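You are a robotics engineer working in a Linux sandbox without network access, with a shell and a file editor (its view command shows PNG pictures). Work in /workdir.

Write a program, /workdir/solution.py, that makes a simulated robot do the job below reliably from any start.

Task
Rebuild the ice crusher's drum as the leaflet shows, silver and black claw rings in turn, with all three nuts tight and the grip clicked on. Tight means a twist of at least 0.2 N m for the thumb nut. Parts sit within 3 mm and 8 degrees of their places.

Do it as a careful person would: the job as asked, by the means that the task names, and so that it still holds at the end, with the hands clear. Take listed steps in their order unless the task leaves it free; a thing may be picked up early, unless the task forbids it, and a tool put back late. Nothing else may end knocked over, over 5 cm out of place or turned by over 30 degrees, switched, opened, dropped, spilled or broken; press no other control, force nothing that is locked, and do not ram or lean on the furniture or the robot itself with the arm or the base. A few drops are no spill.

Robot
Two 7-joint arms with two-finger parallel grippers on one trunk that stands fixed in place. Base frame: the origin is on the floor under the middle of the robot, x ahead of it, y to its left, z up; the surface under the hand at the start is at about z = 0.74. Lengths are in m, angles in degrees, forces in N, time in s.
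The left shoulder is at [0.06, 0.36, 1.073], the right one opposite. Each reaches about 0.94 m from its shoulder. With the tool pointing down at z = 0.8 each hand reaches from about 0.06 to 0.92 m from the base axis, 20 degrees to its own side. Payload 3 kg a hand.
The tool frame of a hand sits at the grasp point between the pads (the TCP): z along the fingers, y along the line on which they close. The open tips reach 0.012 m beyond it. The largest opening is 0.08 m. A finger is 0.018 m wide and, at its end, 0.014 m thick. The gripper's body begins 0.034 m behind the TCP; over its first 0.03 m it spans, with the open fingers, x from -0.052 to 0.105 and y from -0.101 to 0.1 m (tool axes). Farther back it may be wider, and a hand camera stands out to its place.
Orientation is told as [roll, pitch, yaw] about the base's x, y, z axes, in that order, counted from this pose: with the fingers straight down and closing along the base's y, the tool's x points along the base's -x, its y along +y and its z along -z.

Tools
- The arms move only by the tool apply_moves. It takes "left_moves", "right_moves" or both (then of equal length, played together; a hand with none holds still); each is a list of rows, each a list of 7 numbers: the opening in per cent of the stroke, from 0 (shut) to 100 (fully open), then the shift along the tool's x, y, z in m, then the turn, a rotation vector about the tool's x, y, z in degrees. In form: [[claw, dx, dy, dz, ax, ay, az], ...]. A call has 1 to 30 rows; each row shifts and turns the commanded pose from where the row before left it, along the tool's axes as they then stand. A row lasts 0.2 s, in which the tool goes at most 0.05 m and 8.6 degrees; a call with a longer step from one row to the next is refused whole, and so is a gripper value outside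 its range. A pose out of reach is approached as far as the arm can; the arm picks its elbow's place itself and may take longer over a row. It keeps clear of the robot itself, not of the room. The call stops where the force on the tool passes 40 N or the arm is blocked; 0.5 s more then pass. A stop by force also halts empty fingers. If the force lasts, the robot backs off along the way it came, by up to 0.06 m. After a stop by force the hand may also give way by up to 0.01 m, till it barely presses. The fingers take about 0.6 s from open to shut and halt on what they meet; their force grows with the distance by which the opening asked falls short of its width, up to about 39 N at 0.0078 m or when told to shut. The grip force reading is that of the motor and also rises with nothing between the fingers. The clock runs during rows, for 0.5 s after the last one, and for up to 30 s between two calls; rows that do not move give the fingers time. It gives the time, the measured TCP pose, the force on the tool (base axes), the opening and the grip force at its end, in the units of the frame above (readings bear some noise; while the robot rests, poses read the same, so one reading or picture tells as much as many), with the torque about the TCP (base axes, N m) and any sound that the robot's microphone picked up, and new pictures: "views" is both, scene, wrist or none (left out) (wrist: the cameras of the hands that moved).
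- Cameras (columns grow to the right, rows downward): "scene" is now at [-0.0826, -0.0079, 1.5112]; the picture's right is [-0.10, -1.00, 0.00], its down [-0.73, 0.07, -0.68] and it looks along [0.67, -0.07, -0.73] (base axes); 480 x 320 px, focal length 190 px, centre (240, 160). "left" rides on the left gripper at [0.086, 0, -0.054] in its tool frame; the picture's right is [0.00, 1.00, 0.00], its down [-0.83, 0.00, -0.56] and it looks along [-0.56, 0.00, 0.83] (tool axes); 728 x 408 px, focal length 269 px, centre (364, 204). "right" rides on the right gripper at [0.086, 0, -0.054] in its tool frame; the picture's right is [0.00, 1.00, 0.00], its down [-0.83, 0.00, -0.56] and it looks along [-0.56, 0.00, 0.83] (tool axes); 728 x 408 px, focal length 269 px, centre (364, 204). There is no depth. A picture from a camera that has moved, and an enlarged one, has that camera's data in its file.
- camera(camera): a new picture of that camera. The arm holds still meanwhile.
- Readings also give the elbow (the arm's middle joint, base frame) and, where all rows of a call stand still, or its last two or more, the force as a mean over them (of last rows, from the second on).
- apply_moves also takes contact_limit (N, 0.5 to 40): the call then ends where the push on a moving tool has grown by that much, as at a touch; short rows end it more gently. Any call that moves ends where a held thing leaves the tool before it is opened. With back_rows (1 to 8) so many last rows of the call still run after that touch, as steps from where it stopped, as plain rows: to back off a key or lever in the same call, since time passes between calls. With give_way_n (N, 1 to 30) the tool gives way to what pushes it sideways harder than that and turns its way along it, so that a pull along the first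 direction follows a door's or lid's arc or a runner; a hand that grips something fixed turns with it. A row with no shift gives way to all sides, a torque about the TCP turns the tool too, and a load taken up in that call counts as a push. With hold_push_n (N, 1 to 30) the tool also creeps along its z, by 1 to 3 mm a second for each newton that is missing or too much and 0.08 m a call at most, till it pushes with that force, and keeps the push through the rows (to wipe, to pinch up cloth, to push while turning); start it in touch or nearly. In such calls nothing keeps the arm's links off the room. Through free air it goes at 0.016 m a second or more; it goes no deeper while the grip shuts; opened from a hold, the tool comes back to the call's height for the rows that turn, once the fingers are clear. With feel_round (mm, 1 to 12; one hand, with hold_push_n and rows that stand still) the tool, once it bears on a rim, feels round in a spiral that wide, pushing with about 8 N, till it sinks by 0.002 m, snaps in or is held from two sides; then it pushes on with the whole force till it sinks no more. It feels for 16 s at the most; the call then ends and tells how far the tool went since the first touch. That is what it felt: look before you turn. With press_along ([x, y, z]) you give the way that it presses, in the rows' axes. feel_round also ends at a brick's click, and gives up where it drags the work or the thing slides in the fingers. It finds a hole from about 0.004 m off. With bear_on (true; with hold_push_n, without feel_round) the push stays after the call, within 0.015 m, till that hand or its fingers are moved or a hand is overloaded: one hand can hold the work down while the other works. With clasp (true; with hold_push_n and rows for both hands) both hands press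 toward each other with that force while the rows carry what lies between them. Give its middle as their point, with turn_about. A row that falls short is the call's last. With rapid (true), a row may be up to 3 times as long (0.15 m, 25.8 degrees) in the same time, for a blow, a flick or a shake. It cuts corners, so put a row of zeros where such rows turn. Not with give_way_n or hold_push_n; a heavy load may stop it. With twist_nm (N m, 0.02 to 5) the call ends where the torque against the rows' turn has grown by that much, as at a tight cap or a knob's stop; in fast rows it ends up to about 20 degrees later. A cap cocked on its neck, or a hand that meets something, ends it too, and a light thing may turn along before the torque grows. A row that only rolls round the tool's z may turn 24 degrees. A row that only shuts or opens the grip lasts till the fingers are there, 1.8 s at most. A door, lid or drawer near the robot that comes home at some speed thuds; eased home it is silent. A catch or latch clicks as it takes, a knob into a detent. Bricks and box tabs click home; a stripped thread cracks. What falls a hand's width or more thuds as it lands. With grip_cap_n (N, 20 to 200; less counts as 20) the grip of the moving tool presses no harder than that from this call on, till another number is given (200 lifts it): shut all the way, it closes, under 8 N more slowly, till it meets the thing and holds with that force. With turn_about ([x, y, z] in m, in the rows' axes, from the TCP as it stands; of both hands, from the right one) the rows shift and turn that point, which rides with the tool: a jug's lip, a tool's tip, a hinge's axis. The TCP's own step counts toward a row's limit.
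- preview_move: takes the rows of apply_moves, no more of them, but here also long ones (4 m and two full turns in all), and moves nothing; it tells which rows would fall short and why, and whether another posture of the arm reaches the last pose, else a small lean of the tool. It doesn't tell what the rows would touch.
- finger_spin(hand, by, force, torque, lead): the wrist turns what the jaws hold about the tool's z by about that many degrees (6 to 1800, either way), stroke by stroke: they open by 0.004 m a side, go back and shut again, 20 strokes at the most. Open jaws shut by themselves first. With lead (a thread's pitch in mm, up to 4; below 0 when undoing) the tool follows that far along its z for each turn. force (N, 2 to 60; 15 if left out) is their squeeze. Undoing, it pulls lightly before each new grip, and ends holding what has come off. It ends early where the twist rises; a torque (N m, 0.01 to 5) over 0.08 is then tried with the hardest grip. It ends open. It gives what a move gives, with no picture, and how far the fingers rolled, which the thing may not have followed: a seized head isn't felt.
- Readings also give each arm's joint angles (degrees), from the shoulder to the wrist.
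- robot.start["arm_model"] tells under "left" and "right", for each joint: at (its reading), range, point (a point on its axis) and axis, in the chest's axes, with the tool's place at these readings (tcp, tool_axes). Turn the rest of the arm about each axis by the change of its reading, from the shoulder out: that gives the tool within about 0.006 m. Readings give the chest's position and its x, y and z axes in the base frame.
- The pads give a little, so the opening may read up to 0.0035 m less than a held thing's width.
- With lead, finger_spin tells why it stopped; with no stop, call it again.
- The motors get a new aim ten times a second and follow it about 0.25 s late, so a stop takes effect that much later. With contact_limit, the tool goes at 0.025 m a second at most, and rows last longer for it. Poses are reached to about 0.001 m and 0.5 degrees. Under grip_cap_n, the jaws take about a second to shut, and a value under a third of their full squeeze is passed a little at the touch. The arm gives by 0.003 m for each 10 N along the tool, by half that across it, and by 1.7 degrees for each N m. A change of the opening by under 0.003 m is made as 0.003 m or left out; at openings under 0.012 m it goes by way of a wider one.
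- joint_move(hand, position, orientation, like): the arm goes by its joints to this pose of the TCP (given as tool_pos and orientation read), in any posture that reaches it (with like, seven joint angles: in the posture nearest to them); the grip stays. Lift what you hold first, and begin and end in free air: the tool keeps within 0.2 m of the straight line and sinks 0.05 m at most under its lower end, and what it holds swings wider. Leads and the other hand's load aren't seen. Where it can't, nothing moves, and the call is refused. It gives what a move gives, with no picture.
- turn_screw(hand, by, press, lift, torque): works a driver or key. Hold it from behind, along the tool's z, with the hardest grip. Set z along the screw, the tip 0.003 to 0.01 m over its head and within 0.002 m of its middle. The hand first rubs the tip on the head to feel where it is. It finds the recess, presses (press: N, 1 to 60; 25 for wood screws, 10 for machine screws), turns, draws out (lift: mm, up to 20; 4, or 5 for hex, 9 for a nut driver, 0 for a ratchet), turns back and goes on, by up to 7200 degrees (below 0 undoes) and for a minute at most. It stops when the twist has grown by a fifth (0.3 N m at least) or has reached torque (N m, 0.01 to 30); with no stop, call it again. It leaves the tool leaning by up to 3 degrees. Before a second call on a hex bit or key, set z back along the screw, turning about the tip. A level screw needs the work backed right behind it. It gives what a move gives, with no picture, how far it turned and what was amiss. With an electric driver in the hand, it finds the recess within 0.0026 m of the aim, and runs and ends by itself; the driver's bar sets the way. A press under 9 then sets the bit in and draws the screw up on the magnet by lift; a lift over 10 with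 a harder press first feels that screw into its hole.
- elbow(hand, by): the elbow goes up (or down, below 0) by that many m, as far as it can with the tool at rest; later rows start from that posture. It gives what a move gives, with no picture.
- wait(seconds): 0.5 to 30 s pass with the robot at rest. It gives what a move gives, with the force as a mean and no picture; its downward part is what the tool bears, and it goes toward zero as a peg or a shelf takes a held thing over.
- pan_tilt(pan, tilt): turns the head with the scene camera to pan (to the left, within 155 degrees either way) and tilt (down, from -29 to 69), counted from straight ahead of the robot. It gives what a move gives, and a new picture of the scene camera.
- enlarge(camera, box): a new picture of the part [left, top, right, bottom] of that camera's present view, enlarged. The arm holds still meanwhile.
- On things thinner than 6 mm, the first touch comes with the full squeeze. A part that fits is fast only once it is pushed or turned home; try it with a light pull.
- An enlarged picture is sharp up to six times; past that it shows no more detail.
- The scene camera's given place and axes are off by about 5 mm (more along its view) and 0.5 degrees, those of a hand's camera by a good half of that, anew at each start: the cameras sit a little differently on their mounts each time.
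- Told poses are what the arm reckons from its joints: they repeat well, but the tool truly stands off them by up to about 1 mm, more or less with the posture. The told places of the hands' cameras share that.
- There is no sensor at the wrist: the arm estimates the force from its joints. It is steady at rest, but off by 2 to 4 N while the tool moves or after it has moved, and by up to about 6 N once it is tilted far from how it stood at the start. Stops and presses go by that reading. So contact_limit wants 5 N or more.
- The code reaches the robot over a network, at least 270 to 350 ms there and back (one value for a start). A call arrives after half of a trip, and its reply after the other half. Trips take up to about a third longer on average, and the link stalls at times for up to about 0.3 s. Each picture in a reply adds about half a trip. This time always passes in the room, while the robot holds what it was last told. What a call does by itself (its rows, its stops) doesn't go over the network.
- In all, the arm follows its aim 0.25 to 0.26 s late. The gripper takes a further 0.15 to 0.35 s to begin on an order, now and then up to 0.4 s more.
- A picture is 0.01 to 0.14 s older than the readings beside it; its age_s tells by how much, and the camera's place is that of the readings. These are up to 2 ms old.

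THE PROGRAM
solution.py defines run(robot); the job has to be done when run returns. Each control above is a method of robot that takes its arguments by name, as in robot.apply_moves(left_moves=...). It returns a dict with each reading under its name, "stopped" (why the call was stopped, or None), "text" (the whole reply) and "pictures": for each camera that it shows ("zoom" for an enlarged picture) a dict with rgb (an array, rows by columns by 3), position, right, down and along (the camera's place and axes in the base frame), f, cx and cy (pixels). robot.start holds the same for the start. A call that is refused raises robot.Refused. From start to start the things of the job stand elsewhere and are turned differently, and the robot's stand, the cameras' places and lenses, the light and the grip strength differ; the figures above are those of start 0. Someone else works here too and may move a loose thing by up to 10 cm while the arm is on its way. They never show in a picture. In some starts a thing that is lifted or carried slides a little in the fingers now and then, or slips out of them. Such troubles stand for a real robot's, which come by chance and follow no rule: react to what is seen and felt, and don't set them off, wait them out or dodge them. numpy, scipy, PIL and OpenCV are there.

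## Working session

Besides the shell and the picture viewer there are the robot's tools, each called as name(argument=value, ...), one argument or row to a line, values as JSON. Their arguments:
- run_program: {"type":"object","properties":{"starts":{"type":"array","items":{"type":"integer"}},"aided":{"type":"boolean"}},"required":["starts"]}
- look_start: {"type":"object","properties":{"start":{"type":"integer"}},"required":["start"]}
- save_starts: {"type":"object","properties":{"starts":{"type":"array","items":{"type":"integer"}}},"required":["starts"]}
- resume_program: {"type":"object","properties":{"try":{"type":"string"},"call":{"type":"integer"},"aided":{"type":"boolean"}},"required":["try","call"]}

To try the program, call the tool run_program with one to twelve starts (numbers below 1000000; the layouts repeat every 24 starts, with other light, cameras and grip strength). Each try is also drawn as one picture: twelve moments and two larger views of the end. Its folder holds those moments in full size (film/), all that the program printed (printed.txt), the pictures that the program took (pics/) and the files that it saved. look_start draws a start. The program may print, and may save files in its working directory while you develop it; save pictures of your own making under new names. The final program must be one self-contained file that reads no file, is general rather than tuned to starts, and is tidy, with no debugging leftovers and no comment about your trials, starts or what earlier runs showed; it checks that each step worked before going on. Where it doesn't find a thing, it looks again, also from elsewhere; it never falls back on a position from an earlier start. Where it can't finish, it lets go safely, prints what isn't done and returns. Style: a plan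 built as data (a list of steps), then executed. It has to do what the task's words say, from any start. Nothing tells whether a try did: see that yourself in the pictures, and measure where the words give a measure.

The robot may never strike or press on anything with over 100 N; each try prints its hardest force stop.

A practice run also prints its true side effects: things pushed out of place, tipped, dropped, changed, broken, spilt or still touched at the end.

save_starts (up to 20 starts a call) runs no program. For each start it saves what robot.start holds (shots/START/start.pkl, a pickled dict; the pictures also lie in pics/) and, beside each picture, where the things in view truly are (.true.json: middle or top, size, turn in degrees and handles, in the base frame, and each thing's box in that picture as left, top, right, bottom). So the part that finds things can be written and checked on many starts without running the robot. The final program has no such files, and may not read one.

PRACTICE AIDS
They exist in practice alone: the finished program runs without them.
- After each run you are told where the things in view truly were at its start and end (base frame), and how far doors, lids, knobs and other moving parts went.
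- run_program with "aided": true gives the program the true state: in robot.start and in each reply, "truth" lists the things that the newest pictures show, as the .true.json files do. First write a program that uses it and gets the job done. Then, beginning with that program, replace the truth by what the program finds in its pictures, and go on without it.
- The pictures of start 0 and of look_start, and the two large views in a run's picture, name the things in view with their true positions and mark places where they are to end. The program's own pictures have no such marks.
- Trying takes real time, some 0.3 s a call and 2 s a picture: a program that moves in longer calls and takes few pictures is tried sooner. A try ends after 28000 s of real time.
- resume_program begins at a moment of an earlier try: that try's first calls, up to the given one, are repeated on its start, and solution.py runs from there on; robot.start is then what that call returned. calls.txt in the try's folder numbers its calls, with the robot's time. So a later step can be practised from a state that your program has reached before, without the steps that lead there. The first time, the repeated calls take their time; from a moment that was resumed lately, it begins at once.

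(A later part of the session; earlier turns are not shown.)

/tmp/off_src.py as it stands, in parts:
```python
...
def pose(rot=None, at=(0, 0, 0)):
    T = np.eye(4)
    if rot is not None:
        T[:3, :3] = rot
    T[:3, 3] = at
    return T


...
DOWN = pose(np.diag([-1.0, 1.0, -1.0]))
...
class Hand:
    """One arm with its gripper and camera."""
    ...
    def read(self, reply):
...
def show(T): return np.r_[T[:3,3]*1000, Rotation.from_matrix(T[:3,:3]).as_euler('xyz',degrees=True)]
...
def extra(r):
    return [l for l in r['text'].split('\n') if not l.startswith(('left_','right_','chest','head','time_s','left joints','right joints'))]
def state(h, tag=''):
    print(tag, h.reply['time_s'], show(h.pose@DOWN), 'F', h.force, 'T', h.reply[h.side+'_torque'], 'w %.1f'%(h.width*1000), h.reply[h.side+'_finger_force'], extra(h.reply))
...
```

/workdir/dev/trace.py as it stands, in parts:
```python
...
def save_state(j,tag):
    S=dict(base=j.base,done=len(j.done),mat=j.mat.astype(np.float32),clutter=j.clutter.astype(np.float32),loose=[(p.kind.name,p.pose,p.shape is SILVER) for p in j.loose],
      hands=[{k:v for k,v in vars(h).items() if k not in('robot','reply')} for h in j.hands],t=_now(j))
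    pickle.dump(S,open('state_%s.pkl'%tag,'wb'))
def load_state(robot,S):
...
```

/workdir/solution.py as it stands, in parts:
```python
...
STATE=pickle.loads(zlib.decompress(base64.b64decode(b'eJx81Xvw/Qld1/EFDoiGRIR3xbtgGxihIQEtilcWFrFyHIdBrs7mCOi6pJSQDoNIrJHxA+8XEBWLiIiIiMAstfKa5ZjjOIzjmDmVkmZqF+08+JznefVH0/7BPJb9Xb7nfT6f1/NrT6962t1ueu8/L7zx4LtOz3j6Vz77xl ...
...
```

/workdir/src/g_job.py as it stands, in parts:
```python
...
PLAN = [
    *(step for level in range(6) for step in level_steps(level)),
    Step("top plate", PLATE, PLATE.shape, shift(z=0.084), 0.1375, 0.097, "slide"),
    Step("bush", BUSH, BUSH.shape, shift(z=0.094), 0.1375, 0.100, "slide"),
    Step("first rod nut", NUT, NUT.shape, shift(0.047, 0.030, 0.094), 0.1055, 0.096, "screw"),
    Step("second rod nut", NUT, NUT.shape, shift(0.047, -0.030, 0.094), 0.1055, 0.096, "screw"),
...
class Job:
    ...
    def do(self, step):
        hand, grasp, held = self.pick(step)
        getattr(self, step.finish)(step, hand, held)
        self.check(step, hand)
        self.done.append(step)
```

```bash
cd /workdir && cat src/e_find.py
```

```text
# ---------------------------------------------------------------- finding parts

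TABLE, MAT, NEST = 0.740, 0.012, 0.011
CELL, LEVEL, BINS = 1.25 * MM, 4 * MM, 8
LEVEL_POSE, UPSIDE_DOWN, ON_SIDE = np.eye(4), turn("x", 180), turn("x", 90)


def tilts(degrees, directions):
    return [turn("z", a) @ turn("x", d) @ turn("z", -a) for d in degrees for a in directions]


class Kind:
    """A sort of part.

    period is its symmetry about its own axis, lies lists the ways it may rest with the likelier ones first,
    twins are turns that a picture may confuse with the true pose, and tint bounds its colour against the mat's,
    as log2 of red to green, blue to green, and green.
    """

    def __init__(self, name, shape, period, sure, tint, lies, twins=()):
        self.name, self.shape, self.period, self.sure, self.lies = name, shape, period, sure, lies
        self.tint, self.twins = np.array(tint).T, [LEVEL_POSE, *twins]
        self.stencils = {}

    def stencil(self, stage):
        """For each lie: its pose, edge points seen from above with their directions, inner points and spins."""
        if stage not in self.stencils:
            self.stencils[stage] = [self._stencil(lie) for lie in self.lies[stage]]
        return self.stencils[stage]

    def _stencil(self, lie):
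        shape = self.shape
        T = shift(*-put(lie, shape.middle)) @ lie
        T = shift(z=-put(T, shape.points)[:, 2].min()) @ T
        index = shape.outline(put(inv(T), (0.01, 0.013, 10.0)))
        points, tangents = put(T, shape.points[index]), shape.tangents[index] @ T[:3, :3].T
        keep = (np.abs(tangents[:, 2]) < 0.8) & (points[:, 2] < 45 * MM)
        points, directions = points[keep], np.arctan2(tangents[keep, 1], tangents[keep, 0])
        reach = np.linalg.norm(points[:, :2], axis=1).max()
        chosen = scattered(np.c_[points / reach, np.cos(2 * directions), np.sin(2 * directions)], 48)
        inner = put(T, shape.bulk)
        inner = inner[inner[:, 2] < 25 * MM]
        period = self.period if abs(lie[2, 2]) > 0.999 else 360
        spins = np.linspace(0, period, int(np.ceil(np.radians(period) * reach / (2.6 * MM))), endpoint=False)
        return T, points[chosen], directions[chosen], inner[np.linspace(0, len(inner) - 1, 14).astype(int)[1:-1]], spins


def about(at, T):
    return shift(*at) @ T @ inv(shift(*at))


ROUND, EIGHT_WAYS = 1e-3, range(0, 360, 45)
METAL, TEAL = [(-0.1, 0.6), (-0.6, 0.2), (-1.3, 2)], [(-1.2, -0.1), (-0.4, 0.1), (-3, -0.2)]
SILVER, BLACK = ring_shape(30), ring_shape(0)
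STAND = Kind("base", BASE, 360, 1.0, TEAL, [[LEVEL_POSE], [], []],
             [about(BASE.middle, turn("z", a)) for a in (-6, -3, 3, 6, 174, 177, 180, 183, 186)])
PLATE = Kind("top plate", plate_shape(), 360, 1.1, TEAL, [[LEVEL_POSE], tilts([14], EIGHT_WAYS), []])
CRANK = Kind("crank", crank_shape(), 360, 1.05, METAL,
             [[LEVEL_POSE], tilts([9], (90, 270)) + tilts([18], EIGHT_WAYS), tilts([90], (0, 180))])
COMB = Kind("comb", comb_shape(), 360, 1.2, METAL, [[LEVEL_POSE], tilts([18], EIGHT_WAYS), [UPSIDE_DOWN, turn("y", 90)]],
            [turn("z", 180), about((0, 0, 0.007), UPSIDE_DOWN)])
RING = Kind("ring", BLACK, 60, 0.85, [(-0.3, 0.9), (-0.9, 0.5), (-6, 2)],
            [[LEVEL_POSE], tilts([18], (0, 30)), [UPSIDE_DOWN] + tilts([158], (0, 30))])
NUT = Kind("nut", nut_shape(), ROUND, 1.4, [(0.8, 5), (-1, 0.5), (-4, 1)], [[LEVEL_POSE], tilts([25, 45, 65], [0]), [ON_SIDE]])
BUSH = Kind("bush", bush_shape(), ROUND, 1.35, [(0, 1.3), (-3, -0.15), (-2.5, 2)],
            [[LEVEL_POSE, UPSIDE_DOWN], tilts([25, 45, 135, 155], [0]), tilts([70, 90], [0])],
            [about((0, 0, 0.002), UPSIDE_DOWN)])
GRIP = Kind("grip", grip_shape(), ROUND, 1.05, [(-0.4, 0.7), (-0.7, 0.4), (-7, -0.6)],
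            [[ON_SIDE], tilts([68, 112], [0]), [LEVEL_POSE, UPSIDE_DOWN]], [about((0, 0, 0.02), UPSIDE_DOWN)])


class Sheet:
    """A view's edge directions and colours, laid out on level planes above the table."""

    def __init__(self, view):
        self.view, self.rim = view, int(0.1 / CELL)
        axes = [view.eye[0] + np.arange(-0.16, 0.30, CELL), view.eye[1] + np.arange(-0.28, 0.28, CELL)]
        self.spots = np.stack(np.meshgrid(*axes, indexing="ij"), -1)
        self.planes, self.tints = {}, {}

    def pixels(self, level):
        height = np.full((*self.spots.shape[:2], 1), TABLE + MAT / 2 + level * LEVEL)
        return self.view.project(np.concatenate([self.spots, height], -1))

    def edges(self, level):
        if level not in self.planes:
            pixels = self.pixels(level)
            field = edge_field(sample(self.view.smooth(0.7), pixels), 0.7) * self.view.within(pixels)[..., None]
            self.planes[level] = [np.pad((100 * field @ np.float32([np.cos(a), -np.sin(a)])).astype(np.int16), self.rim)
                                  for a in np.arange(BINS) * 2 * np.pi / BINS]
        return self.planes[level]

    def tinted(self, kind):
        if kind not in self.tints:
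            colours = sample(self.view.colours, self.pixels(2))
            fits = ((colours > kind.tint[0]) & (colours < kind.tint[1])).all(2)
            self.tints[kind] = np.pad(200 * (fits.astype(np.int16) - 1), self.rim)
        return self.tints[kind]

    def matches(self, kind, stage, most):
        """The best places, as (score, pose), for this kind in the lies of one stage."""
        rows, columns = self.spots.shape[:2]
        best, which, poses = np.zeros((rows, columns), np.int16), np.zeros((rows, columns), np.int16), []
        for lie, points, directions, inner, spins in kind.stencil(stage):
            planes = [self.edges(level) for level in np.rint(points[:, 2] / LEVEL).astype(int)]
            for spin in spins:
                spun = turn("z", spin)
                cells = np.rint(put(spun, np.vstack([points, inner]))[:, :2] / CELL).astype(int) + self.rim
                bins = np.rint((directions + np.radians(spin)) / np.pi * BINS).astype(int) % BINS
                layers = [plane[k] for plane, k in zip(planes, bins)] + [self.tinted(kind)] * len(inner)
                total = np.zeros_like(best)
                for layer, (i, j) in zip(layers, cells):
                    total += layer[i:i + rows, j:j + columns]
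                which[total > best] = len(poses)
                np.maximum(best, total, out=best)
                poses.append(spun @ lie)
        found = []
        while len(found) < most and best.max() > 700:
            i, j = np.unravel_index(best.argmax(), best.shape)
            found.append((best[i, j] / 4800, shift(*self.spots[i, j], TABLE + MAT / 2) @ poses[which[i, j]]))
            cv2.circle(best, (int(j), int(i)), int(12 * MM / CELL), 0, -1)
        return found


class Part:
    """A part as it was seen."""

    def __init__(self, kind, T, merit=0.0):
        self.kind, self.pose, self.merit, self.shape = kind, T, merit, kind.shape

    @property
    def middle(self):
        return put(self.pose, self.shape.middle)

    def shade(self, view):
        """How bright a ring's claws are against the mat."""
        claws = ngon(0.021, 6, 27 + 30 * (self.shape is SILVER)) @ np.eye(2, 3) + 0.004 * UP
        return np.median(sample(view.colours, view.project(put(self.pose, claws)))[:, 2])

    def dye(self, black):
        """Make this a black or a silver ring: their claws stand differently to the bore."""
        shape = BLACK if black else SILVER
        if shape is not self.shape:
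            self.pose, self.shape = self.pose @ turn("z", 30), shape

    def points(self):
        return put(self.pose, np.vstack([self.shape.bulk, self.shape.points[::5]]))

    def overlaps(self, other):
        if np.linalg.norm(self.middle - other.middle) > self.shape.radius + other.shape.radius:
            return False
        distances = cKDTree(other.points()[:, :2]).query(self.points()[:, :2])[0]
        return (distances < (NEST if other.kind is STAND else 2 * MM)).mean() > (0.7 if other.kind is STAND else 0.3)


def clear_views(views, point):
    """The views that show the point, the nearest first."""
    showing = [view for view in views if view.within(view.project(point), 15) and not view.blocked(point[None])[0]]
    return sorted(showing, key=lambda view: np.linalg.norm(view.eye - point))


def levelled(shape, T):
    """T turned about the shape's middle till its axis is upright or level, whichever is nearer."""
    axis = T[:3, 2]
    aim = unit(axis * (1, 1, 0) if abs(axis[2]) < 0.7 else axis * UP)
    return about(put(T, shape.middle), pose(Rotation.align_vectors([aim], [axis])[0].as_matrix())) @ T


def best_lie(shape, starts, views, ranges, reaches, may_tilt=True):
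    """The best fit from any of the starts. A tilted pose has to fit clearly better than a level one."""
    def fitted(T, tilt):
        start = aligned(shape, T, views, ranges, step=reaches[0] / 2.5)
        return Fit(shape, start, views, spread(5, tilt, 6, ranges[2] + 1), reaches, most=200)

    free = max((fitted(T, 7 if may_tilt else 0.4) for T in starts), key=lambda fit: fit.score)
    level = levelled(shape, free.pose)
    if apart(level, free.pose)[1] > 16:
        return free
    return max(fitted(level, 0.4), free, key=lambda fit: fit.score - 0.05 * (fit is free))


def confirmed(kind, T, likeness, views):
    """The part that a match stands for, with its pose fitted to the nearest views; None if they don't bear it out."""
    shape, showing = kind.shape, clear_views(views, put(T, kind.shape.middle))
    if len(showing) < 2:
        return None
    views = [showing[0], *showing[1:5][-2:]]
    fit = best_lie(shape, [T @ twin for twin in kind.twins], views, (6, 6, 8), (3, 2, 1.2), kind is not STAND)
    foot = put(fit.pose, shape.points)[:, 2].min()
    if fit.score < 0.45 or not TABLE - 6 * MM < foot < TABLE + MAT + 7 * MM:
        return None
    part = Part(kind, fit.pose, fit.score + likeness)
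    if kind is RING:
        part.dye(min(part.shade(view) for view in showing[:8]) < -1.6)
    return part


def find_parts(views, wanted, known=()):
    """Up to the wanted number of each kind, apart from the known parts. Odd lies are tried only where needed."""
    sheets, candidates, found = [Sheet(view) for view in views[1::2]], [], []
    for stage, penalty in enumerate((0.0, 0.05, 0.25)):
        for kind, count in wanted.items():
            sure = [part for part in found if part.merit > 0]
            if sum(part.kind is kind for part in sure) >= count:
                continue
            matches = [match for sheet in sheets for match in sheet.matches(kind, stage, count + 2)]
            tries = 3 * count + 3
            for likeness, T in sorted(matches, key=lambda match: -match[0]):
                if tries and not any(Part(kind, T).overlaps(other) for other in [*sure, *known]):
                    part, tries = confirmed(kind, T, likeness - kind.sure - penalty, views), tries - 1
                    candidates += [part] if part else []
                    sure += [part] if part and part.merit > 0 else []
            found = []
            for part in sorted(candidates, key=lambda p: -p.merit):
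                room = sum(other.kind is part.kind for other in found) < wanted[part.kind]
                if room and not any(part.overlaps(other) for other in [*found, *known]):
                    found.append(part)
    return found


def on_blue(view, pixels):
    return (np.abs(sample(view.colours, pixels)) < (0.13, 0.13, 0.9)).all(-1)


def find_mat(views):
    """Points that cover the top of the mat."""
    spots = np.stack(np.meshgrid(np.arange(0.2, 1.1, 2 * MM), np.arange(-0.7, 0.7, 2 * MM), [TABLE + MAT]), -1)[:, :, 0]
    blue, seen = np.zeros(spots.shape[:2]), np.zeros(spots.shape[:2])
    for view in views:
        pixels = view.project(spots)
        near = view.within(pixels) & (np.linalg.norm(spots - view.eye, axis=2) < 0.46)
        blue += near & on_blue(view, pixels)
        seen += near
    mask = cv2.morphologyEx((blue > 0.5 * seen).astype(np.uint8), cv2.MORPH_OPEN, np.ones((7, 7), np.uint8))
    outlines = cv2.findContours(mask, cv2.RETR_EXTERNAL, cv2.CHAIN_APPROX_SIMPLE)[0]
    if outlines:
        mask[:] = 0
        cv2.fillPoly(mask, [np.rint(cv2.boxPoints(cv2.minAreaRect(max(outlines, key=cv2.contourArea)))).astype(np.int32)], 1)
    return spots[mask > 0]


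def stereo(first, second, parts):
    """Points of whatever stands up from the table in two neighbouring views, less the parts and the fingers."""
    if put(inv(first.camera), second.eye)[0] < 0:
        first, second = second, first
    lens = np.array([[first.f, 0, first.centre[0]], [0, first.f, first.centre[1]], [0, 0, 1]])
    between, size = inv(second.camera) @ first.camera, tuple(int(n) for n in first.size)
    *frames, depths = cv2.stereoRectify(lens, None, lens, None, size, between[:3, :3].copy(), between[:3, 3:].copy())[:5]
    maps = [cv2.initUndistortRectifyMap(lens, None, frames[k], frames[k + 2], size, cv2.CV_32FC1) for k in (0, 1)]
    pair = [cv2.copyMakeBorder(cv2.remap(cv2.GaussianBlur(view.rgb, (0, 0), 0.7), *grid, cv2.INTER_LINEAR),
                               0, 0, 144, 0, cv2.BORDER_CONSTANT) for view, grid in zip((first, second), maps)]
    matcher = cv2.StereoSGBM_create(16, 128, 5, P1=600, P2=3600, disp12MaxDiff=1, uniquenessRatio=15,
                                    speckleWindowSize=50, speckleRange=1, mode=cv2.STEREO_SGBM_MODE_HH)
    disparity = matcher.compute(*pair)[:, 144:].astype(np.float32) / 16
    points = put(first.camera, cv2.reprojectImageTo3D(disparity, depths)[disparity >= 16] @ frames[0])
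    points = points[(points[:, 2] > TABLE + MAT + 5 * MM) & (np.linalg.norm(points - first.eye, axis=1) < 0.48)]
    for view in (first, second):
        known = np.zeros(first.size[::-1], np.uint8)
        for things, width in ((view.blocks, 25), ([(part.shape, part.pose) for part in parts], 13)):
            pixels = view.project(np.vstack([put(T, np.vstack([shape.bulk, shape.points])) for shape, T in things]))
            marks = np.zeros_like(known)
            marks[tuple(pixels[view.within(pixels, 0)].astype(int).T[::-1])] = 1
            known |= cv2.dilate(marks, np.ones((width, width), np.uint8))
        points = points[view.within(view.project(points))]
        column, row = view.project(points).astype(int).T
        points = points[known[row, column] == 0]
    return points


def find_clutter(pairs, parts, mat, cell=5 * MM):
    """Points on everything else that stands on the table. The mat's own smooth face gives only false ones."""
    seen = [np.unique(np.floor(stereo(*pair, parts) / cell), axis=0, return_counts=True) for pair in pairs]
    clouds = [(cells[counts >= 3] + 0.5) * cell for cells, counts in seen]
    points = np.unique(np.vstack(clouds), axis=0)
    witnesses = sum(cKDTree(cloud).query(points)[0] < 2.5 * cell for cloud in clouds if len(cloud))
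    neighbours = cKDTree(points).query_ball_point(points, 4 * cell, return_length=True)
    see_through = sum(view.within(view.project(points)) & on_blue(view, view.project(points)) for view, _ in pairs)
    off_mat = cKDTree(mat[:, :2]).query(points[:, :2])[0] > cell
    return points[off_mat & (see_through < 2) & ((witnesses >= 2) & (neighbours >= 6) | (neighbours >= 30))]
```

```bash
cd /workdir && cat src/g_job.py
```

```text
# ---------------------------------------------------------------- the plan

class Step(NamedTuple):
    name: str
    kind: Kind
    shape: Shape
    seat: np.ndarray    # where the part ends, in the base's frame
    tip: float          # the top of the post that it goes on
    threaded: float     # the height from which the post guides it home
    finish: str


def level_steps(level):
    colour, shape = (("silver", SILVER), ("black", BLACK))[level % 2]
    return [Step(f"{colour} ring {level + 1}", RING, shape, shift(z=0.014 * level), 0.1375, 0.102, "slide"),
            Step(f"comb {level + 1}", COMB, COMB.shape, shift(0.047, 0, 0.014 * level), 0.1055, 0.095, "slide")]


PLAN = [
    *(step for level in range(6) for step in level_steps(level)),
    Step("top plate", PLATE, PLATE.shape, shift(z=0.084), 0.1375, 0.097, "slide"),
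    Step("bush", BUSH, BUSH.shape, shift(z=0.094), 0.1375, 0.100, "slide"),
    Step("first rod nut", NUT, NUT.shape, shift(0.047, 0.030, 0.094), 0.1055, 0.096, "screw"),
    Step("second rod nut", NUT, NUT.shape, shift(0.047, -0.030, 0.094), 0.1055, 0.096, "screw"),
    Step("crank", CRANK, CRANK.shape, shift(z=0.1075), 0.1375, 0.112, "slide"),
    Step("thumb nut", NUT, NUT.shape, shift(z=0.1255), 0.1375, 0.1275, "screw"),
    Step("grip", GRIP, GRIP.shape, shift(-0.080, 0, 0.1165), 0.137, 0.119, "click"),
]
MOST_LEAN = {"slide": 30, "screw": 0, "click": 0}
TRAVEL, STAND_OFF, HOVER, SHAFT = 0.955, 0.06, 0.035, 0.1375


# ---------------------------------------------------------------- the job

def raised(T, height=TRAVEL):
    return shift(z=max(0.0, height - T[2, 3])) @ T


class Job:
    """Both hands, and what they know of the table."""

    def __init__(self, robot):
        self.robot, self.hands = robot, [Hand(robot, "left"), Hand(robot, "right")]
        self.base, self.loose, self.done = None, [], []
        self.mat = self.clutter = np.zeros((0, 3))

    # ------------------------------------------------------------ moving about

    def other(self, hand):
        return self.hands[hand is self.hands[0]]

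    def route(self, hand, start, goal):
        """Up, across and down to the goal, swinging toward the robot if something tall stands in the way."""
        first, last = raised(start), raised(goal)
        tall = self.clutter[self.clutter[:, 2] > TRAVEL - 0.05]
        for pull in (0.0, 0.06, 0.12):
            turns = [shift(-pull) @ first, shift(-pull) @ last]
            if all(clearance(T, STROKE, tall) > 0.02 for T in hand.path(*turns, 0.04, 15)[:-1]):
                break
        return [first, *turns, last, goal]

    def go(self, hand, goal, opening=None):
        """Bring a hand to a pose in free air, with the other one out of its way."""
        self.park(self.other(hand))
        self.travel(hand, goal, opening)

    def travel(self, hand, goal, opening=None):
        distance, degrees = apart(hand.aim, goal)
        path = [goal] if distance < 0.02 and degrees < 10 else self.route(hand, hand.aim, goal)
        stopped = hand.move(*path, opening=opening, settle=1)
        if stopped:
            raise Trouble(f"the {hand.side} hand was stopped on its way: {stopped}")

    def park(self, hand):
        rest = upright((0.40, 0.42 * hand.sign, 1.03))
        if apart(hand.aim, rest)[0] > 0.02:
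            self.travel(hand, rest)

    # ------------------------------------------------------------ looking

    def calibrate(self):
        for hand in self.hands:
            for x, lean in ((0.45, 20), (0.35, 30), (0.50, 10)):
                self.go(hand, upright((x, 0.22 * hand.sign, 1.0), lean=(0, lean, 0)))
                if hand.calibrate():
                    break
            else:
                raise Trouble(f"the {hand.side} camera does not show its fingers")

    def survey(self, offset=0.0):
        """Look the table over with both hand cameras; find the base, the loose parts, the mat and the clutter."""
        rows = []
        for hand in self.hands:
            for x, lean, order in ((0.44, 20, -1), (0.64, 15, 1)):
                rows.append([])
                for y in (0.10, 0.17, 0.24, 0.31)[::order]:
                    tool = upright((0, 0, 0), lean=(0, lean, 0))
                    eye = np.array([x - abs(offset), (y + offset) * hand.sign, 1.08])
                    self.go(hand, shift(*(eye - (tool @ CAMERA_IN_TOOL)[:3, 3])) @ tool, STROKE)
                    rows[-1].append(hand.look())
        views = [view for row in rows for view in row]
        wanted = {} if self.done else {STAND: 1}
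        for kind in (PLATE, CRANK, COMB, RING, NUT, GRIP, BUSH):
            wanted[kind] = sum(step.kind is kind for step in PLAN[len(self.done):])
        found = find_parts(views, wanted, self.built() if self.done else [])
        self.loose = [part for part in found if part.kind is not STAND]
        self.base = next((part.pose for part in found if part.kind is STAND), self.base)
        self.mat = find_mat(views)
        if self.base is None or not len(self.mat):
            raise Trouble("the base is not to be seen")
        self.clutter = find_clutter([pair for row in rows for pair in zip(row, row[1:])], self.loose + self.built(), self.mat)

    def built(self):
        parts = [Part(STAND, self.base)] + [Part(step.kind, self.base @ step.seat) for step in self.done]
        for part, step in zip(parts[1:], self.done):
            part.shape = step.shape
        return parts

    def blocks(self, but=None):
        return [(part.shape, part.pose) for part in self.built() if part.kind is not but]

    def inspect(self, hand, part):
        """Measure a loose part from near by. Raises Trouble where it is no longer there."""
        view = hand.look_at(part.shape, part.pose, 0.012, self.blocks())
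        fit = best_lie(part.shape, [part.pose @ twin for twin in part.kind.twins], [view], (9, 9, 0), (2.5, 1.5, 0.7, 0.4))
        if fit.score < 0.4:
            self.loose.remove(part)
            raise Trouble(f"the {part.kind.name} is not where it was seen")
        part.pose = fit.pose

    def in_hand(self, hand, shape, held):
        """The pose, in the tool's frame, of the part that was last known to be held so."""
        view = hand.look_at(shape, hand.pose @ held, 0.008, self.blocks())
        fit = Fit(shape, view.tool @ held, [view], spread(2, 4))
        if fit.score < 0.6:
            starts = [view.tool @ turn("y", a) @ held @ turn("z", b) for a in (0, -10, 10, -20, 20) for b in (0, -10, 10)]
            fit = max([fit] + [Fit(shape, aligned(shape, T, [view], (6, 6, 4)), [view], spread(3, 6), most=200) for T in starts],
                      key=lambda f: f.score)
        if fit.score < 0.3:
            raise Trouble("the part is not to be seen in the hand")
        return inv(view.tool) @ fit.pose

    def find_base(self, hand, blocks):
        """Measure the base's posts as this hand sees them from where it is."""
        blocks = self.blocks(but=STAND) + blocks
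        low = 0.014 * sum(step.kind is RING for step in self.done) - 0.014
        view = hand.look(put(self.base, [(x, y, z) for x in (-0.03, 0.07) for y in (-0.045, 0.045) for z in (low, 0.14)]), blocks)
        fit = Fit(BASE, aligned(BASE, self.base, [view], (4, 4, 0), step=0.5), [view], spread(2, 0.25, 0.7, 1.0), (1.5, 0.7, 0.4))
        if fit.score > 0.35:
            self.base = levelled(BASE, fit.pose)
        return fit.pose if fit.score > 0.35 else self.base

    # ------------------------------------------------------------ picking up

    def hazards(self, part):
        """What the hand has to keep off while it takes this part."""
        near = lambda points, reach: points[np.linalg.norm(points[:, :2] - part.middle[:2], axis=1) < reach]
        table = np.stack(np.meshgrid(*[np.arange(-0.16, 0.16, 0.006)] * 2, [0]), -1).reshape(-1, 3) + (*part.middle[:2], TABLE)
        ground = np.vstack([table, near(self.mat, 0.06), near(self.mat[::11], 0.16)])
        foot = part.points()[:, 2].min()
        ground[:, 2] += np.clip(wrap(foot - TABLE, MAT), -2 * MM, 2 * MM)
        others = np.vstack([p.points()[::3] for p in self.loose + self.built() if p is not part])
        nest = put(self.base, [(x, y, -0.004) for x in np.arange(-0.066, 0.082, 0.004) for y in np.arange(-0.06, 0.061, 0.004)])
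        clutter = near(self.clutter, 0.2)
        low = clutter[:, 2] < TABLE + 0.04
        return [(ground, 1.5 * MM, 3.0), (part.points(), 1.5 * MM, 1.0), (near(np.vstack([others, nest]), 0.2), 4 * MM, 0.6),
                (clutter[low], 5 * MM, 0.3), (clutter[~low], 0.016, 0.25), (clutter[~low], 6 * MM, 0.8)]

    def seated(self, step, hand, held, near):
        """The tool's pose with the part on its seat, turned as its symmetry allows to suit the wrist."""
        period = max(step.kind.period, 15)
        tools = [self.base @ step.seat @ turn("z", a) @ inv(held) for a in np.arange(0, 360, period)]
        return min(tools, key=lambda T: hand.strain(T) ** 2 + abs(hand.unwound(T) - hand.unwound(near)) / 1000
                   + max(0.0, -T[0, 2]))

    def release_height(self, tool, opening):
        """How far above this pose the hand has to stay to keep off what is built."""
        points = np.vstack([part.points()[::2] for part in self.built()])
        points, low, high = points[points[:, 2] > tool[2, 3] - 0.03], -0.2 * MM, 0.16
        while high - low > 0.2 * MM:
            rise = (low + high) / 2
            free = clearance(shift(z=rise) @ tool, opening, points[points[:, 2] > tool[2, 3] + rise - 0.03], 0.1) > 1.2 * MM
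            low, high = (low, rise) if free else (rise, high)
        return max(high, 0.0)

    def choose(self, step, parts):
        """The part, hand, grasp and opening that serve best; the grasp may be one that needs changing afterwards."""
        options, hazards, costs = [], {part: self.hazards(part) for part in parts}, {}
        for part in parts:
            for grasp in GRASPS[step.kind]:
                tool = part.pose @ grasp.tool
                tilt = angle(tool[:3, 2], -UP)
                if tilt < 48:
                    cost = grasp.cost + tilt / 25 + (4 if grasp.lean > MOST_LEAN[step.finish] else grasp.lean / 30)
                    options += [(cost + extra + 4 * max(0, -hand.sign * tool[1, 3]) + hand.strain(tool) ** 4, part, hand, grasp,
                                 min(STROKE, grasp.width + play))
                                for hand in self.hands if hand.strain(tool) < 0.95 for play, extra in ((0.012, 0), (0.007, 0.4))]

        def surcharge(part, hand, grasp, opening):
            key = part, id(grasp), opening
            if key not in costs:
                costs[key] = crowding(part.pose @ grasp.tool, opening, hazards[part])
            if grasp.lean > MOST_LEAN[step.finish]:
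                return costs[key]
            return costs[key] + 2 * hand.strain(self.seated(step, hand, inv(grasp.tool), part.pose @ grasp.tool)) ** 6

        for _, (cost, part, hand, grasp, opening) in zip(range(60), cheapest(options, surcharge)):
            tool = part.pose @ grasp.tool
            path = [raised(tool @ shift(z=-STAND_OFF)), tool, raised(tool)]
            if grasp.lean <= MOST_LEAN[step.finish]:
                seat = self.seated(step, hand, inv(grasp.tool), tool)
                rise = self.release_height(seat, grasp.width + 0.006)
                if step.seat[2, 3] + rise > step.threaded:
                    continue
                path += [shift(z=SHAFT + HOVER - step.seat[2, 3]) @ seat, shift(z=rise) @ seat]
            self.park(self.other(hand))
            if cost < 30 and hand.reaches(*path):
                return part, hand, grasp, opening
        raise Trouble(f"no way to take the {step.kind.name}")

    def pick(self, step):
        """Take a part for this step. Returns the hand, the grasp and the part's pose in the tool's frame."""
        parts = [part for part in self.loose if part.shape is step.shape]
        if not parts:
            raise Trouble(f"no {step.name} is to be seen")
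        for _ in range(3):
            part, hand, grasp, opening = self.choose(step, parts)
            planned = part.pose @ grasp.tool
            self.go(hand, planned @ shift(z=-STAND_OFF), max(opening, 0.045))
            self.inspect(hand, part)
            tool, parts = part.pose @ grasp.tool, [part]
            if apart(tool, planned)[0] < 0.008 and apart(tool, planned)[1] < 7:
                break
        hand.move(tool @ shift(z=-0.04), opening=opening, settle=1)
        stopped = hand.move(tool, contact_limit=8, step=0.01, settle=1)
        self.loose.remove(part)
        if stopped and apart(hand.pose, tool)[0] > 3 * MM:
            raise Trouble(f"the fingers met something above the {step.kind.name}")
        held = inv(hand.pose) @ part.pose
        if abs(hand.jaws(0) - grasp.width) > 4.5 * MM:
            raise Trouble(f"the {step.kind.name} is not between the fingers")
        hand.move(tool @ shift(z=-0.01), shift(z=0.01) @ tool @ shift(z=-0.04), step=0.02)
        return hand, grasp, held

    # ------------------------------------------------------------ putting in place

    def hover(self, step, hand, held):
        """Carry the part over its post and measure both. Returns the tool's pose with the part on its seat."""
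        seat = self.seated(step, hand, held, hand.pose)
        part = seat @ held
        self.go(hand, shift(z=SHAFT + HOVER - step.seat[2, 3] - step.shape.low[2]) @ seat)
        held = self.in_hand(hand, step.shape, held)
        base = self.find_base(hand, [(step.shape, hand.pose @ held)])
        spin = heading((inv(base @ step.seat) @ seat @ held)[:3, 0])
        return base @ step.seat @ turn("z", spin - wrap(spin, step.kind.period)) @ inv(held), held

    def slide(self, step, hand, held):
        """Thread the part on its post, lower it as far as the hand can go, and let it slide home."""
        for _ in range(3):
            seat, held = self.hover(step, hand, held)
            at = lambda height: shift(z=height - step.seat[2, 3]) @ seat
            opening = hand.width + 0.006
            hand.move(at(max(step.tip - step.shape.low[2], step.threaded) + 0.005), step=0.02, contact_limit=12)
            hand.move(shift(z=self.release_height(seat, opening) + 0.5 * MM) @ seat, step=0.005, contact_limit=8, settle=1)
            if (inv(self.base) @ hand.pose @ held)[2, 3] < step.threaded + 1.5 * MM:
                hand.jaws(opening)
                hand.move(at(SHAFT + HOVER), settle=1)
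                return
        raise Trouble(f"the {step.name} does not go on")

    def check(self, step, hand):
        """Look whether the part sits on its seat."""
        T = self.base @ step.seat
        view = hand.look_at(step.shape, T, 0.008, self.blocks())
        fit = Fit(step.shape, T, [view], spread(1, 1, 2, 1.5), (2, 1, 0.5))
        if fit.score < 0.35 or apart(fit.pose, T)[0] > 3 * MM:
            raise Trouble(f"the {step.name} is not on its seat")

    def do(self, step):
        hand, grasp, held = self.pick(step)
        getattr(self, step.finish)(step, hand, held)
        self.check(step, hand)
        self.done.append(step)
```

```bash
cd /workdir; for f in dev/mk.sh dev/rs.sh dev/e3.py dev/trace.py dev/dbg.py dev/off.py; do echo "=== $f"; cat $f; done
```

```text
=== dev/mk.sh
#!/bin/bash
# dev build: sources + tracing + experiment; optional 2nd arg = state pickle to embed as STATE
cd /workdir; cat src/a_geom.py src/b_vision.py src/c_parts.py src/d_hand.py src/e_find.py src/f_grasp.py src/g_job.py dev/dbg.py dev/trace.py > solution.py
if [ -n "$2" ]; then python3 -c "
import base64,zlib,sys
print('import base64,zlib\nSTATE=pickle.loads(zlib.decompress(base64.b64decode(%r)))'%base64.b64encode(zlib.compress(open('$2','rb').read())))" >> solution.py; fi
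cat dev/$1 >> solution.py; python3 -c "import solution"
=== dev/rs.sh
#!/bin/bash
# rs.sh exp.py RUN TAG : build for a resume and tell the call number
cd /workdir; d=$(ls -d runs/$(printf %03d $2)_start${4:-*} | head -1); dev/mk.sh $1 $d/state_$3.pkl
python3 - <<P
import pickle
t=pickle.load(open('$d/state_$3.pkl','rb'))['t']
L=[l.split() for l in open('$d/calls.txt') if l[0].isdigit()]
k=min(range(len(L)),key=lambda i:abs(float(L[i][1])-t))
while k+1<len(L) and L[k+1][3] in('enlarge','camera'): k+=1
print('$d',t,L[k])
P
=== dev/e3.py
def run(robot):
    j=load_state(robot,STATE)
    for step in PLAN[len(j.done):14]:
        j.do(step); save_state(j,'%02d'%len(j.done))
=== dev/trace.py

# ---- tracing (dev only)
_log=[]; _Fit=Fit; _fits=[]
class Fit(_Fit):
    def __init__(s,*a,**k):
        super().__init__(*a,**k); _fits.append(s); del _fits[:-60]
def _now(job): return max(h.reply['time_s'] for h in job.hands)
def _wrap(cls,name,after):
    f=getattr(cls,name)
    def g(self,*a,**k):
        del _fits[:]
        try: r=f(self,*a,**k)
        except Trouble as t:
            if name in ('inspect','in_hand','check'): after(self,None,*a,**k)
            raise
        after(self,r,*a,**k); return r
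    setattr(cls,name,g)
def _best(T=None):
    c=[f for f in _fits if T is not None and np.allclose(f.pose,T)]
    return c[-1] if c else max(_fits,key=lambda f:f.score)
def _snapfit(n,f): snap(n,f.views[0],[(f.shape,f.pose)])
def _ins(j,r,hand,part,*a):
    f=_best(part.pose); _snapfit('inspect',f); print('  inspect %.2f'%f.score,show(f.pose),'shade %.2f'%part.shade(f.views[0]) if part.kind is RING else '')
def _inh(j,r,hand,shape,held,*a):
    f=_best(); _snapfit('inhand',f); print('  inhand %.2f'%f.score,show(inv(f.views[0].tool@held)@f.pose),'w %.1f'%(hand.width*1000))
def _fb(j,r,hand,*a):
    f=_best(); _snapfit('base',f); print('  base %.2f'%f.score,show(f.pose))
def _ck(j,r,step,hand,*a):
    f=_best(); _snapfit('check',f); print('  check %.2f'%f.score,show(inv(j.base@step.seat)@f.pose))
def _ch(j,r,step,*a):
    part,hand,g,o=r; T=part.pose@g.tool; sp,ln=spin_and_lean(T)
    print('%.0fs %s: %s at'%(_now(j),step.name,hand.side),T[:3,3]*1000,'spin %.0f'%sp,ln[:2],'in part',g.tool[:3,3]*1000,'lean',g.lean,'open %.0f'%(o*1000),'crowd %.1f'%crowding(T,o,j.hazards(part)))
def _sv(j,r,*a,**k):
    print('survey %.0fs'%_now(j),show(j.base),' '.join('%s%s:%d'%(p.kind.name[:4],'S' if p.shape is SILVER else '',p.merit*100) for p in j.loose))
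    im=np.full((640,1200,3),255,np.uint8); px=lambda p:(int((0.6-p[1])*1000),int((1.0-p[0])*1000))
    for p in j.mat: cv2.circle(im,px(p),1,(255,230,210),-1)
    for p in j.clutter[np.argsort(j.clutter[:,2])]: cv2.circle(im,px(p),3,cv2.applyColorMap(np.uint8([[min(255,(p[2]-0.74)*1500)]]),cv2.COLORMAP_TURBO)[0,0].tolist(),-1)
    for q in j.loose+j.built():
        for p in q.points(): cv2.circle(im,px(p),1,(150,150,150) if q.shape is SILVER else (0,0,0),-1)
    _n[0]+=1; cv2.imwrite('d%03d_map.jpg'%_n[0],im)
def _cal(h,r): f=_best(); _snapfit('pads',f); print('mount',h.side,show(h.mount),'%.2f'%f.score)
for n,a in (('inspect',_ins),('in_hand',_inh),('find_base',_fb),('check',_ck),('choose',_ch),('survey',_sv)): _wrap(Job,n,a)
_wrap(Hand,'calibrate',_cal)
_calls=[0]; _read=Hand.read
def _rd(h,reply):
    _read(h,reply)
    if reply.get('stopped') or 'thud' in reply['text'] or 'click' in reply['text'] or 'crack' in reply['text']:
        print('   !',h.side[0],'%.0fs'%reply['time_s'],h.pose[:3,3]*1000,'F',h.force,'w %.1f'%(h.width*1000),' '.join(extra(reply))[:260])
    return reply
Hand.read=_rd
_fp=find_parts
def find_parts(views,*a,**k):
    _n[0]+=1; pickle.dump([(v.rgb,v.camera,v.told,v.f,v.centre) for v in views],open('d%03d_views.pkl'%_n[0],'wb')); return _fp(views,*a,**k)
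def save_state(j,tag):
    S=dict(base=j.base,done=len(j.done),mat=j.mat.astype(np.float32),clutter=j.clutter.astype(np.float32),loose=[(p.kind.name,p.pose,p.shape is SILVER) for p in j.loose],
      hands=[{k:v for k,v in vars(h).items() if k not in('robot','reply')} for h in j.hands],t=_now(j))
    pickle.dump(S,open('state_%s.pkl'%tag,'wb'))
def load_state(robot,S):
    j=Job.__new__(Job); j.robot=robot; j.hands=[]; KN={k.name:k for k in GRASPS}
    for d in S['hands']:
        h=Hand.__new__(Hand); vars(h).update(d); h.robot=robot; h.reply={'time_s':S['t']}; j.hands.append(h)
    j.base,j.done,j.mat,j.clutter,j.loose=S['base'],PLAN[:S['done']],S['mat'].astype(float),S['clutter'].astype(float),[]
    for n,T,sv in S['loose']:
        p=Part(KN[n],T); p.shape=SILVER if sv else p.shape; j.loose.append(p)
    return j
=== dev/dbg.py

import pickle, time
np.set_printoptions(precision=2, suppress=True, linewidth=170)
def show(T): return np.r_[T[:3,3]*1000, Rotation.from_matrix(T[:3,:3]).as_euler('xyz',degrees=True)]
def overlay(view, items, up=1, blocks=()):
    im=cv2.resize(view.rgb[:,:,::-1],None,fx=up,fy=up,interpolation=cv2.INTER_CUBIC)
    for shape,T in items:
        e=Edges(shape,T,view,0.0004,blocks,most=600); m=e.misses(T)[0]
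        for p,k in zip(e.pixels,m):
            cv2.circle(im,tuple(np.round(((p+0.5)*up-0.5)*16).astype(int)),12,(0,255,0) if abs(k)<max(1,0.00022*e.scale) else (0,0,255),-1,cv2.LINE_AA,4)
    return im
_n=[0]
def snap(name, view, items=(), blocks=()):
    _n[0]+=1; cv2.imwrite('d%03d_%s.jpg'%(_n[0],name), overlay(view, items, 1, blocks))
def extra(r):
    return [l for l in r['text'].split('\n') if not l.startswith(('left_','right_','chest','head','time_s','left joints','right joints'))]
def state(h, tag=''):
    print(tag, h.reply['time_s'], show(h.pose@DOWN), 'F', h.force, 'T', h.reply[h.side+'_torque'], 'w %.1f'%(h.width*1000), h.reply[h.side+'_finger_force'], extra(h.reply))
def corners(shape,T,pad=0.004):
    lo,hi=shape.low-pad,shape.high+pad
    return put(T,[[x,y,z] for x in (lo[0],hi[0]) for y in (lo[1],hi[1]) for z in (lo[2],hi[2])])
def calib_pads(h):
    h.jaws(0.048); P=pads_shape(h.width); v=h.look(put(h.pose,[[0,-.045,0.02],[0,.045,-0.015]])); v.blocks=h.fingers(FINGER_STEM,v.tool)
    T=v.tool@PADS_IN_TOOL; best=None
    for d in [(0,0,0)]+[(x,y,z) for x in(-3,3) for y in(-3,3) for z in(-3,3)]:
        f=Fit(P,nudged(T,np.r_[np.array(d)*MM,0,0,0]),[v],spread(4,0.3),prior=T,most=200)
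        if best is None or f.score>best.score: best=f
    h.mount=inv(v.told)@T@inv(best.pose)@v.told
    print('mount',h.side,show(h.mount),best.score); snap('pads',v,[(P,best.pose)])
=== dev/off.py
import sys,glob
sys.path.insert(0,'/workdir/dev')
src=''.join(open(f'/workdir/{f}.py').read() for f in 'src/a_geom src/b_vision src/c_parts src/d_hand src/e_find src/f_grasp src/g_job dev/dbg dev/trace'.split())
open('/tmp/off_src.py','w').write(src); exec(compile(src,'/tmp/off_src.py','exec'))
from mont import mont
def JOB(run,tag,start='*'): return load_state(None,pickle.load(open(glob.glob(f'/workdir/runs/{run:03d}_start{start}/state_{tag}.pkl')[0],'rb')))
```

```bash
cd /workdir && cat runs/011_start4/printed.txt | cut -c1-220; tail -12 runs/011_start4/calls.txt | cut -c1-300; ls runs/011_start4 | head -80
```

```text
119s comb 1: right at [ 751.17 -272.32  765.24] spin 4 [-0.    0.01] in part [  0. -22.  14.] lean 0 open 28 crowd 0.0
  inspect 0.89 [ 772.41 -271.47  752.06   -0.14    0.31  -85.98] 
  inhand 0.85 [-0.96  0.02  0.28 -0.33 -0.02  1.32] w 16.4
  base 0.81 [707.91 -36.31 765.46  -0.02   0.01 -89.94]
   ! r 142s [684.7 -83.1 870.6] F [0.2 0.7 0.2] w 22.6 heard: thud
  check 0.90 [ 0.48 -0.46  0.78 -0.09  0.14  0.08]
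148s black ring 2: left at [668.44 188.39 769.63] spin -57 [ 0.05 -0.05] in part [ 0.   0.  18.5] lean 0 open 38 crowd 0.0
  inspect 0.83 [668.14 187.78 750.34  -0.19   0.02  32.86] shade -1.40
  inhand 0.80 [ 0.54  0.3   1.04 -0.21 -0.22 -0.1 ] w 23.8
  base 0.76 [707.38 -35.7  765.65   0.    -0.12 -90.03]
  check 0.68 [ 0.8   0.28 -1.69 -0.11 -0.43  0.5 ]
178s comb 2: right at [ 751.39 -341.62  765.04] spin -3 [-0.01  0.08] in part [  0. -22.  14.] lean 0 open 28 crowd 0.0
  inspect 0.91 [ 772.43 -343.26  751.84   -0.21    0.32  -92.97] 
  inhand 0.88 [-0.81 -0.16  0.24  0.27 -0.04  1.14] w 16.4
  base 0.82 [707.77 -36.26 765.02  -0.03   0.03 -90.03]
  check 0.91 [ 0.62  0.24  0.96 -0.1   0.17  0.11]
208s silver ring 3: left at [554.25 279.11 770.35] spin 57 [0.04 0.  ] in part [ 0.   0.  18.5] lean 0 open 38 crowd 0.0
  inspect 0.70 [553.58 278.99 751.68  -0.04  -0.26  86.84] shade -0.69
  inhand 0.76 [ 0.44 -0.23 -0.11 -0.21 -0.18 -0.1 ] w 23.8
  base 0.68 [707.36 -35.76 765.99   0.02  -0.2  -89.99]
  check 0.67 [ 0.16  0.44 -0.05  0.12 -0.31  0.53]
240s comb 3: right at [ 540.95 -272.06  766.04] spin 3 [-0.34  0.04] in part [  0. -22.  14.] lean 0 open 28 crowd 0.0
  inspect 0.92 [ 562.31 -271.37  751.93   -0.15    0.27  -87.  ] 
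  inhand 0.88 [-1.06  0.27  0.62  0.21  0.58  1.55] w 16.4
  base 0.82 [707.73 -36.29 765.49   0.03   0.03 -90.03]
  check 0.90 [ 0.55 -0.5   1.12 -0.49  0.46  0.16]
268s black ring 4: left at [651.18  89.34 770.08] spin -40 [ 0.09 -0.  ] in part [ 0.   0.  18.5] lean 0 open 38 crowd 0.0
  inspect 0.73 [651.1   88.62 750.47  -0.2    0.04  49.51] shade -1.42
  inhand 0.80 [ 0.24  0.52  1.   -0.15 -0.28  0.03] w 23.8
  base 0.67 [707.42 -35.71 766.03   0.03  -0.24 -89.95]
  check 0.64 [ 1.23  0.45 -2.   -0.16 -0.41  0.25]
298s comb 4: right at [ 488.45 -316.45  751.97] spin 145 [0.04 0.11] in part [  0. -22.  14.] lean 0 open 28 crowd 0.0
  inspect 0.95 [ 470.43 -305.17  740.05    0.1     0.13   55.43] 
  inhand 0.82 [ 0.64  1.11  0.26  0.   -0.03 -1.68] w 16.4
  base 0.77 [708.01 -36.34 765.18   0.01   0.03 -89.99]
  check 0.83 [ 0.07 -0.25  0.71 -0.12  0.26 -0.52]
332s silver ring 5: left at [783.68 299.3  771.3 ] spin 72 [13.6 -4.9] in part [-2.07  0.   19.23] lean 15 open 38 crowd 0.3
  inspect 0.85 [784.02 299.56 751.11  -1.8    2.95  70.46] shade -0.12
   ! l 342s [782.9 299.4 770.9] F [ 0.9 -0.9  1.6] w 37.4 stopped in row 6 (left hand): the force on the tool changed by as much as was asked; the commanded pose now lies on the row's line, as far along as the tool got
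  inhand 0.75 [ 0.71  0.44  0.64  0.24 -0.41  0.25] w 26.9
  base 0.75 [707.67 -35.53 765.15   0.    -0.1  -89.96]
  check 0.79 [ 0.69 -0.18  0.23 -0.16 -0.42  0.49]
367s comb 5: right at [ 538.64 -341.4   767.32] spin -4 [ -1.03 -14.96] in part [ -0.   -24.46  16.18] lean 15 open 28 crowd 0.0
  inspect 0.92 [ 562.8  -342.98  752.05   -0.02    0.42  -93.93] 
  inhand 0.83 [-0.67 -0.56  0.14 -0.16 -0.4   1.11] w 16.4
  base 0.77 [707.78 -36.43 765.02  -0.11  -0.02 -89.97]
  check 0.88 [-0.12  0.39  0.91 -0.07  0.2   0.21]
398s black ring 6: left at [524.35 161.75 769.97] spin -87 [0.12 0.16] in part [ 0.   0.  18.5] lean 0 open 38 crowd 0.0
  inspect 0.81 [524.01 160.39 750.64  -0.32   0.01   2.99] shade -1.11
  inhand 0.78 [ 0.11  0.21  0.64 -0.12 -0.2   0.06] w 23.8
  base 0.70 [707.53 -35.93 765.7   -0.    -0.11 -90.01]
  check 0.71 [ 0.77  0.17 -1.58 -0.14 -0.32  0.01]
430s comb 6: right at [ 697.65 -341.99  766.99] spin 2 [-0.65 14.97] in part [ 0.   29.46 16.18] lean 15 open 28 crowd 1.7
  inspect 0.78 [ 667.85 -343.35  751.95   -0.16   -0.31  -87.99] 
Traceback (most recent call last):
  File "solution.py", line 1335, in run
    j.do(step); save_state(j,'%02d'%len(j.done))
    ~~~~^^^^^^
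  File "solution.py", line 1233, in do
    getattr(self, step.finish)(step, hand, held)
    ~~~~~~~~~~~~~~~~~~~~~~~~~~^^^^^^^^^^^^^^^^^^
  File "solution.py", line 1212, in slide
    seat, held = self.hover(step, hand, held)
                 ~~~~~~~~~~^^^^^^^^^^^^^^^^^^
  File "solution.py", line 1203, in hover
    self.go(hand, shift(z=SHAFT + HOVER - step.seat[2, 3] - step.shape.low[2]) @ seat)
    ~~~~~~~^^^^^^^^^^^^^^^^^^^^^^^^^^^^^^^^^^^^^^^^^^^^^^^^^^^^^^^^^^^^^^^^^^^^^^^^^^^
  File "solution.py", line 1017, in go
    self.travel(hand, goal, opening)
    ~~~~~~~~~~~^^^^^^^^^^^^^^^^^^^^^
  File "solution.py", line 1024, in travel
    raise Trouble(f"the {hand.side} hand was stopped on its way: {stopped}")
<run_path>.Trouble: the right hand was stopped on its way: fell short
218 423.7 s enlarge
219 430.1 s apply_moves
220 430.4 s preview_move
221 431.2 s preview_move
222 432.0 s preview_move
223 435.7 s apply_moves
224 436.0 s enlarge
225 437.5 s apply_moves
226 440.1 s apply_moves
227 441.5 s apply_moves
228 443.0 s apply_moves
229 446.4 s apply_moves
calls.txt
d001_inspect.jpg
d002_inhand.jpg
d003_base.jpg
d004_check.jpg
d005_inspect.jpg
d006_inhand.jpg
d007_base.jpg
d008_check.jpg
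d009_inspect.jpg
d010_inhand.jpg
d011_base.jpg
d012_check.jpg
d013_inspect.jpg
d014_inhand.jpg
d015_base.jpg
d016_check.jpg
d017_inspect.jpg
d018_inhand.jpg
d019_base.jpg
d020_check.jpg
d021_inspect.jpg
d022_inhand.jpg
d023_base.jpg
d024_check.jpg
d025_inspect.jpg
d026_inhand.jpg
d027_base.jpg
d028_check.jpg
d029_inspect.jpg
d030_inhand.jpg
d031_base.jpg
d032_check.jpg
d033_inspect.jpg
d034_inhand.jpg
d035_base.jpg
d036_check.jpg
d037_inspect.jpg
d038_inhand.jpg
d039_base.jpg
d040_check.jpg
d041_inspect.jpg
film
film.png
pics
printed.txt
solution.py
state_02.pkl
state_03.pkl
state_04.pkl
state_05.pkl
state_06.pkl
state_07.pkl
state_08.pkl
state_09.pkl
state_10.pkl
state_11.pkl
```

```bash
cd /workdir && cat >> dev/trace.py <<'E'
_mv=Hand.move
def _move(h,*goals,**k):
    r=_mv(h,*goals,**k)
    if r=='fell short': print('   ! short',h.side[0],'%.0fs'%h.reply['time_s'],show(h.pose@DOWN),'goal',show(goals[-1]@DOWN),h.joints,' '.join(extra(h.reply))[:400])
    return r
Hand.move=_move
E
cat > dev/e4.py <<'E'
def run(robot):
    j=load_state(robot,STATE)
    for step in PLAN[len(j.done):14]:
        try:
            j.do(step)
        except Trouble as t:
            print('TROUBLE',t); 
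            for h in j.hands: state(h,h.side); print(h.joints)
            h=j.hands[1]; h.read(robot.wait(seconds=1)); state(h,'after wait')
            return
        save_state(j,'%02d'%len(j.done))
E
dev/rs.sh e4.py 11 11
```

```text
runs/011_start4 423.4 ['218', '423.7', 's', 'enlarge']
```

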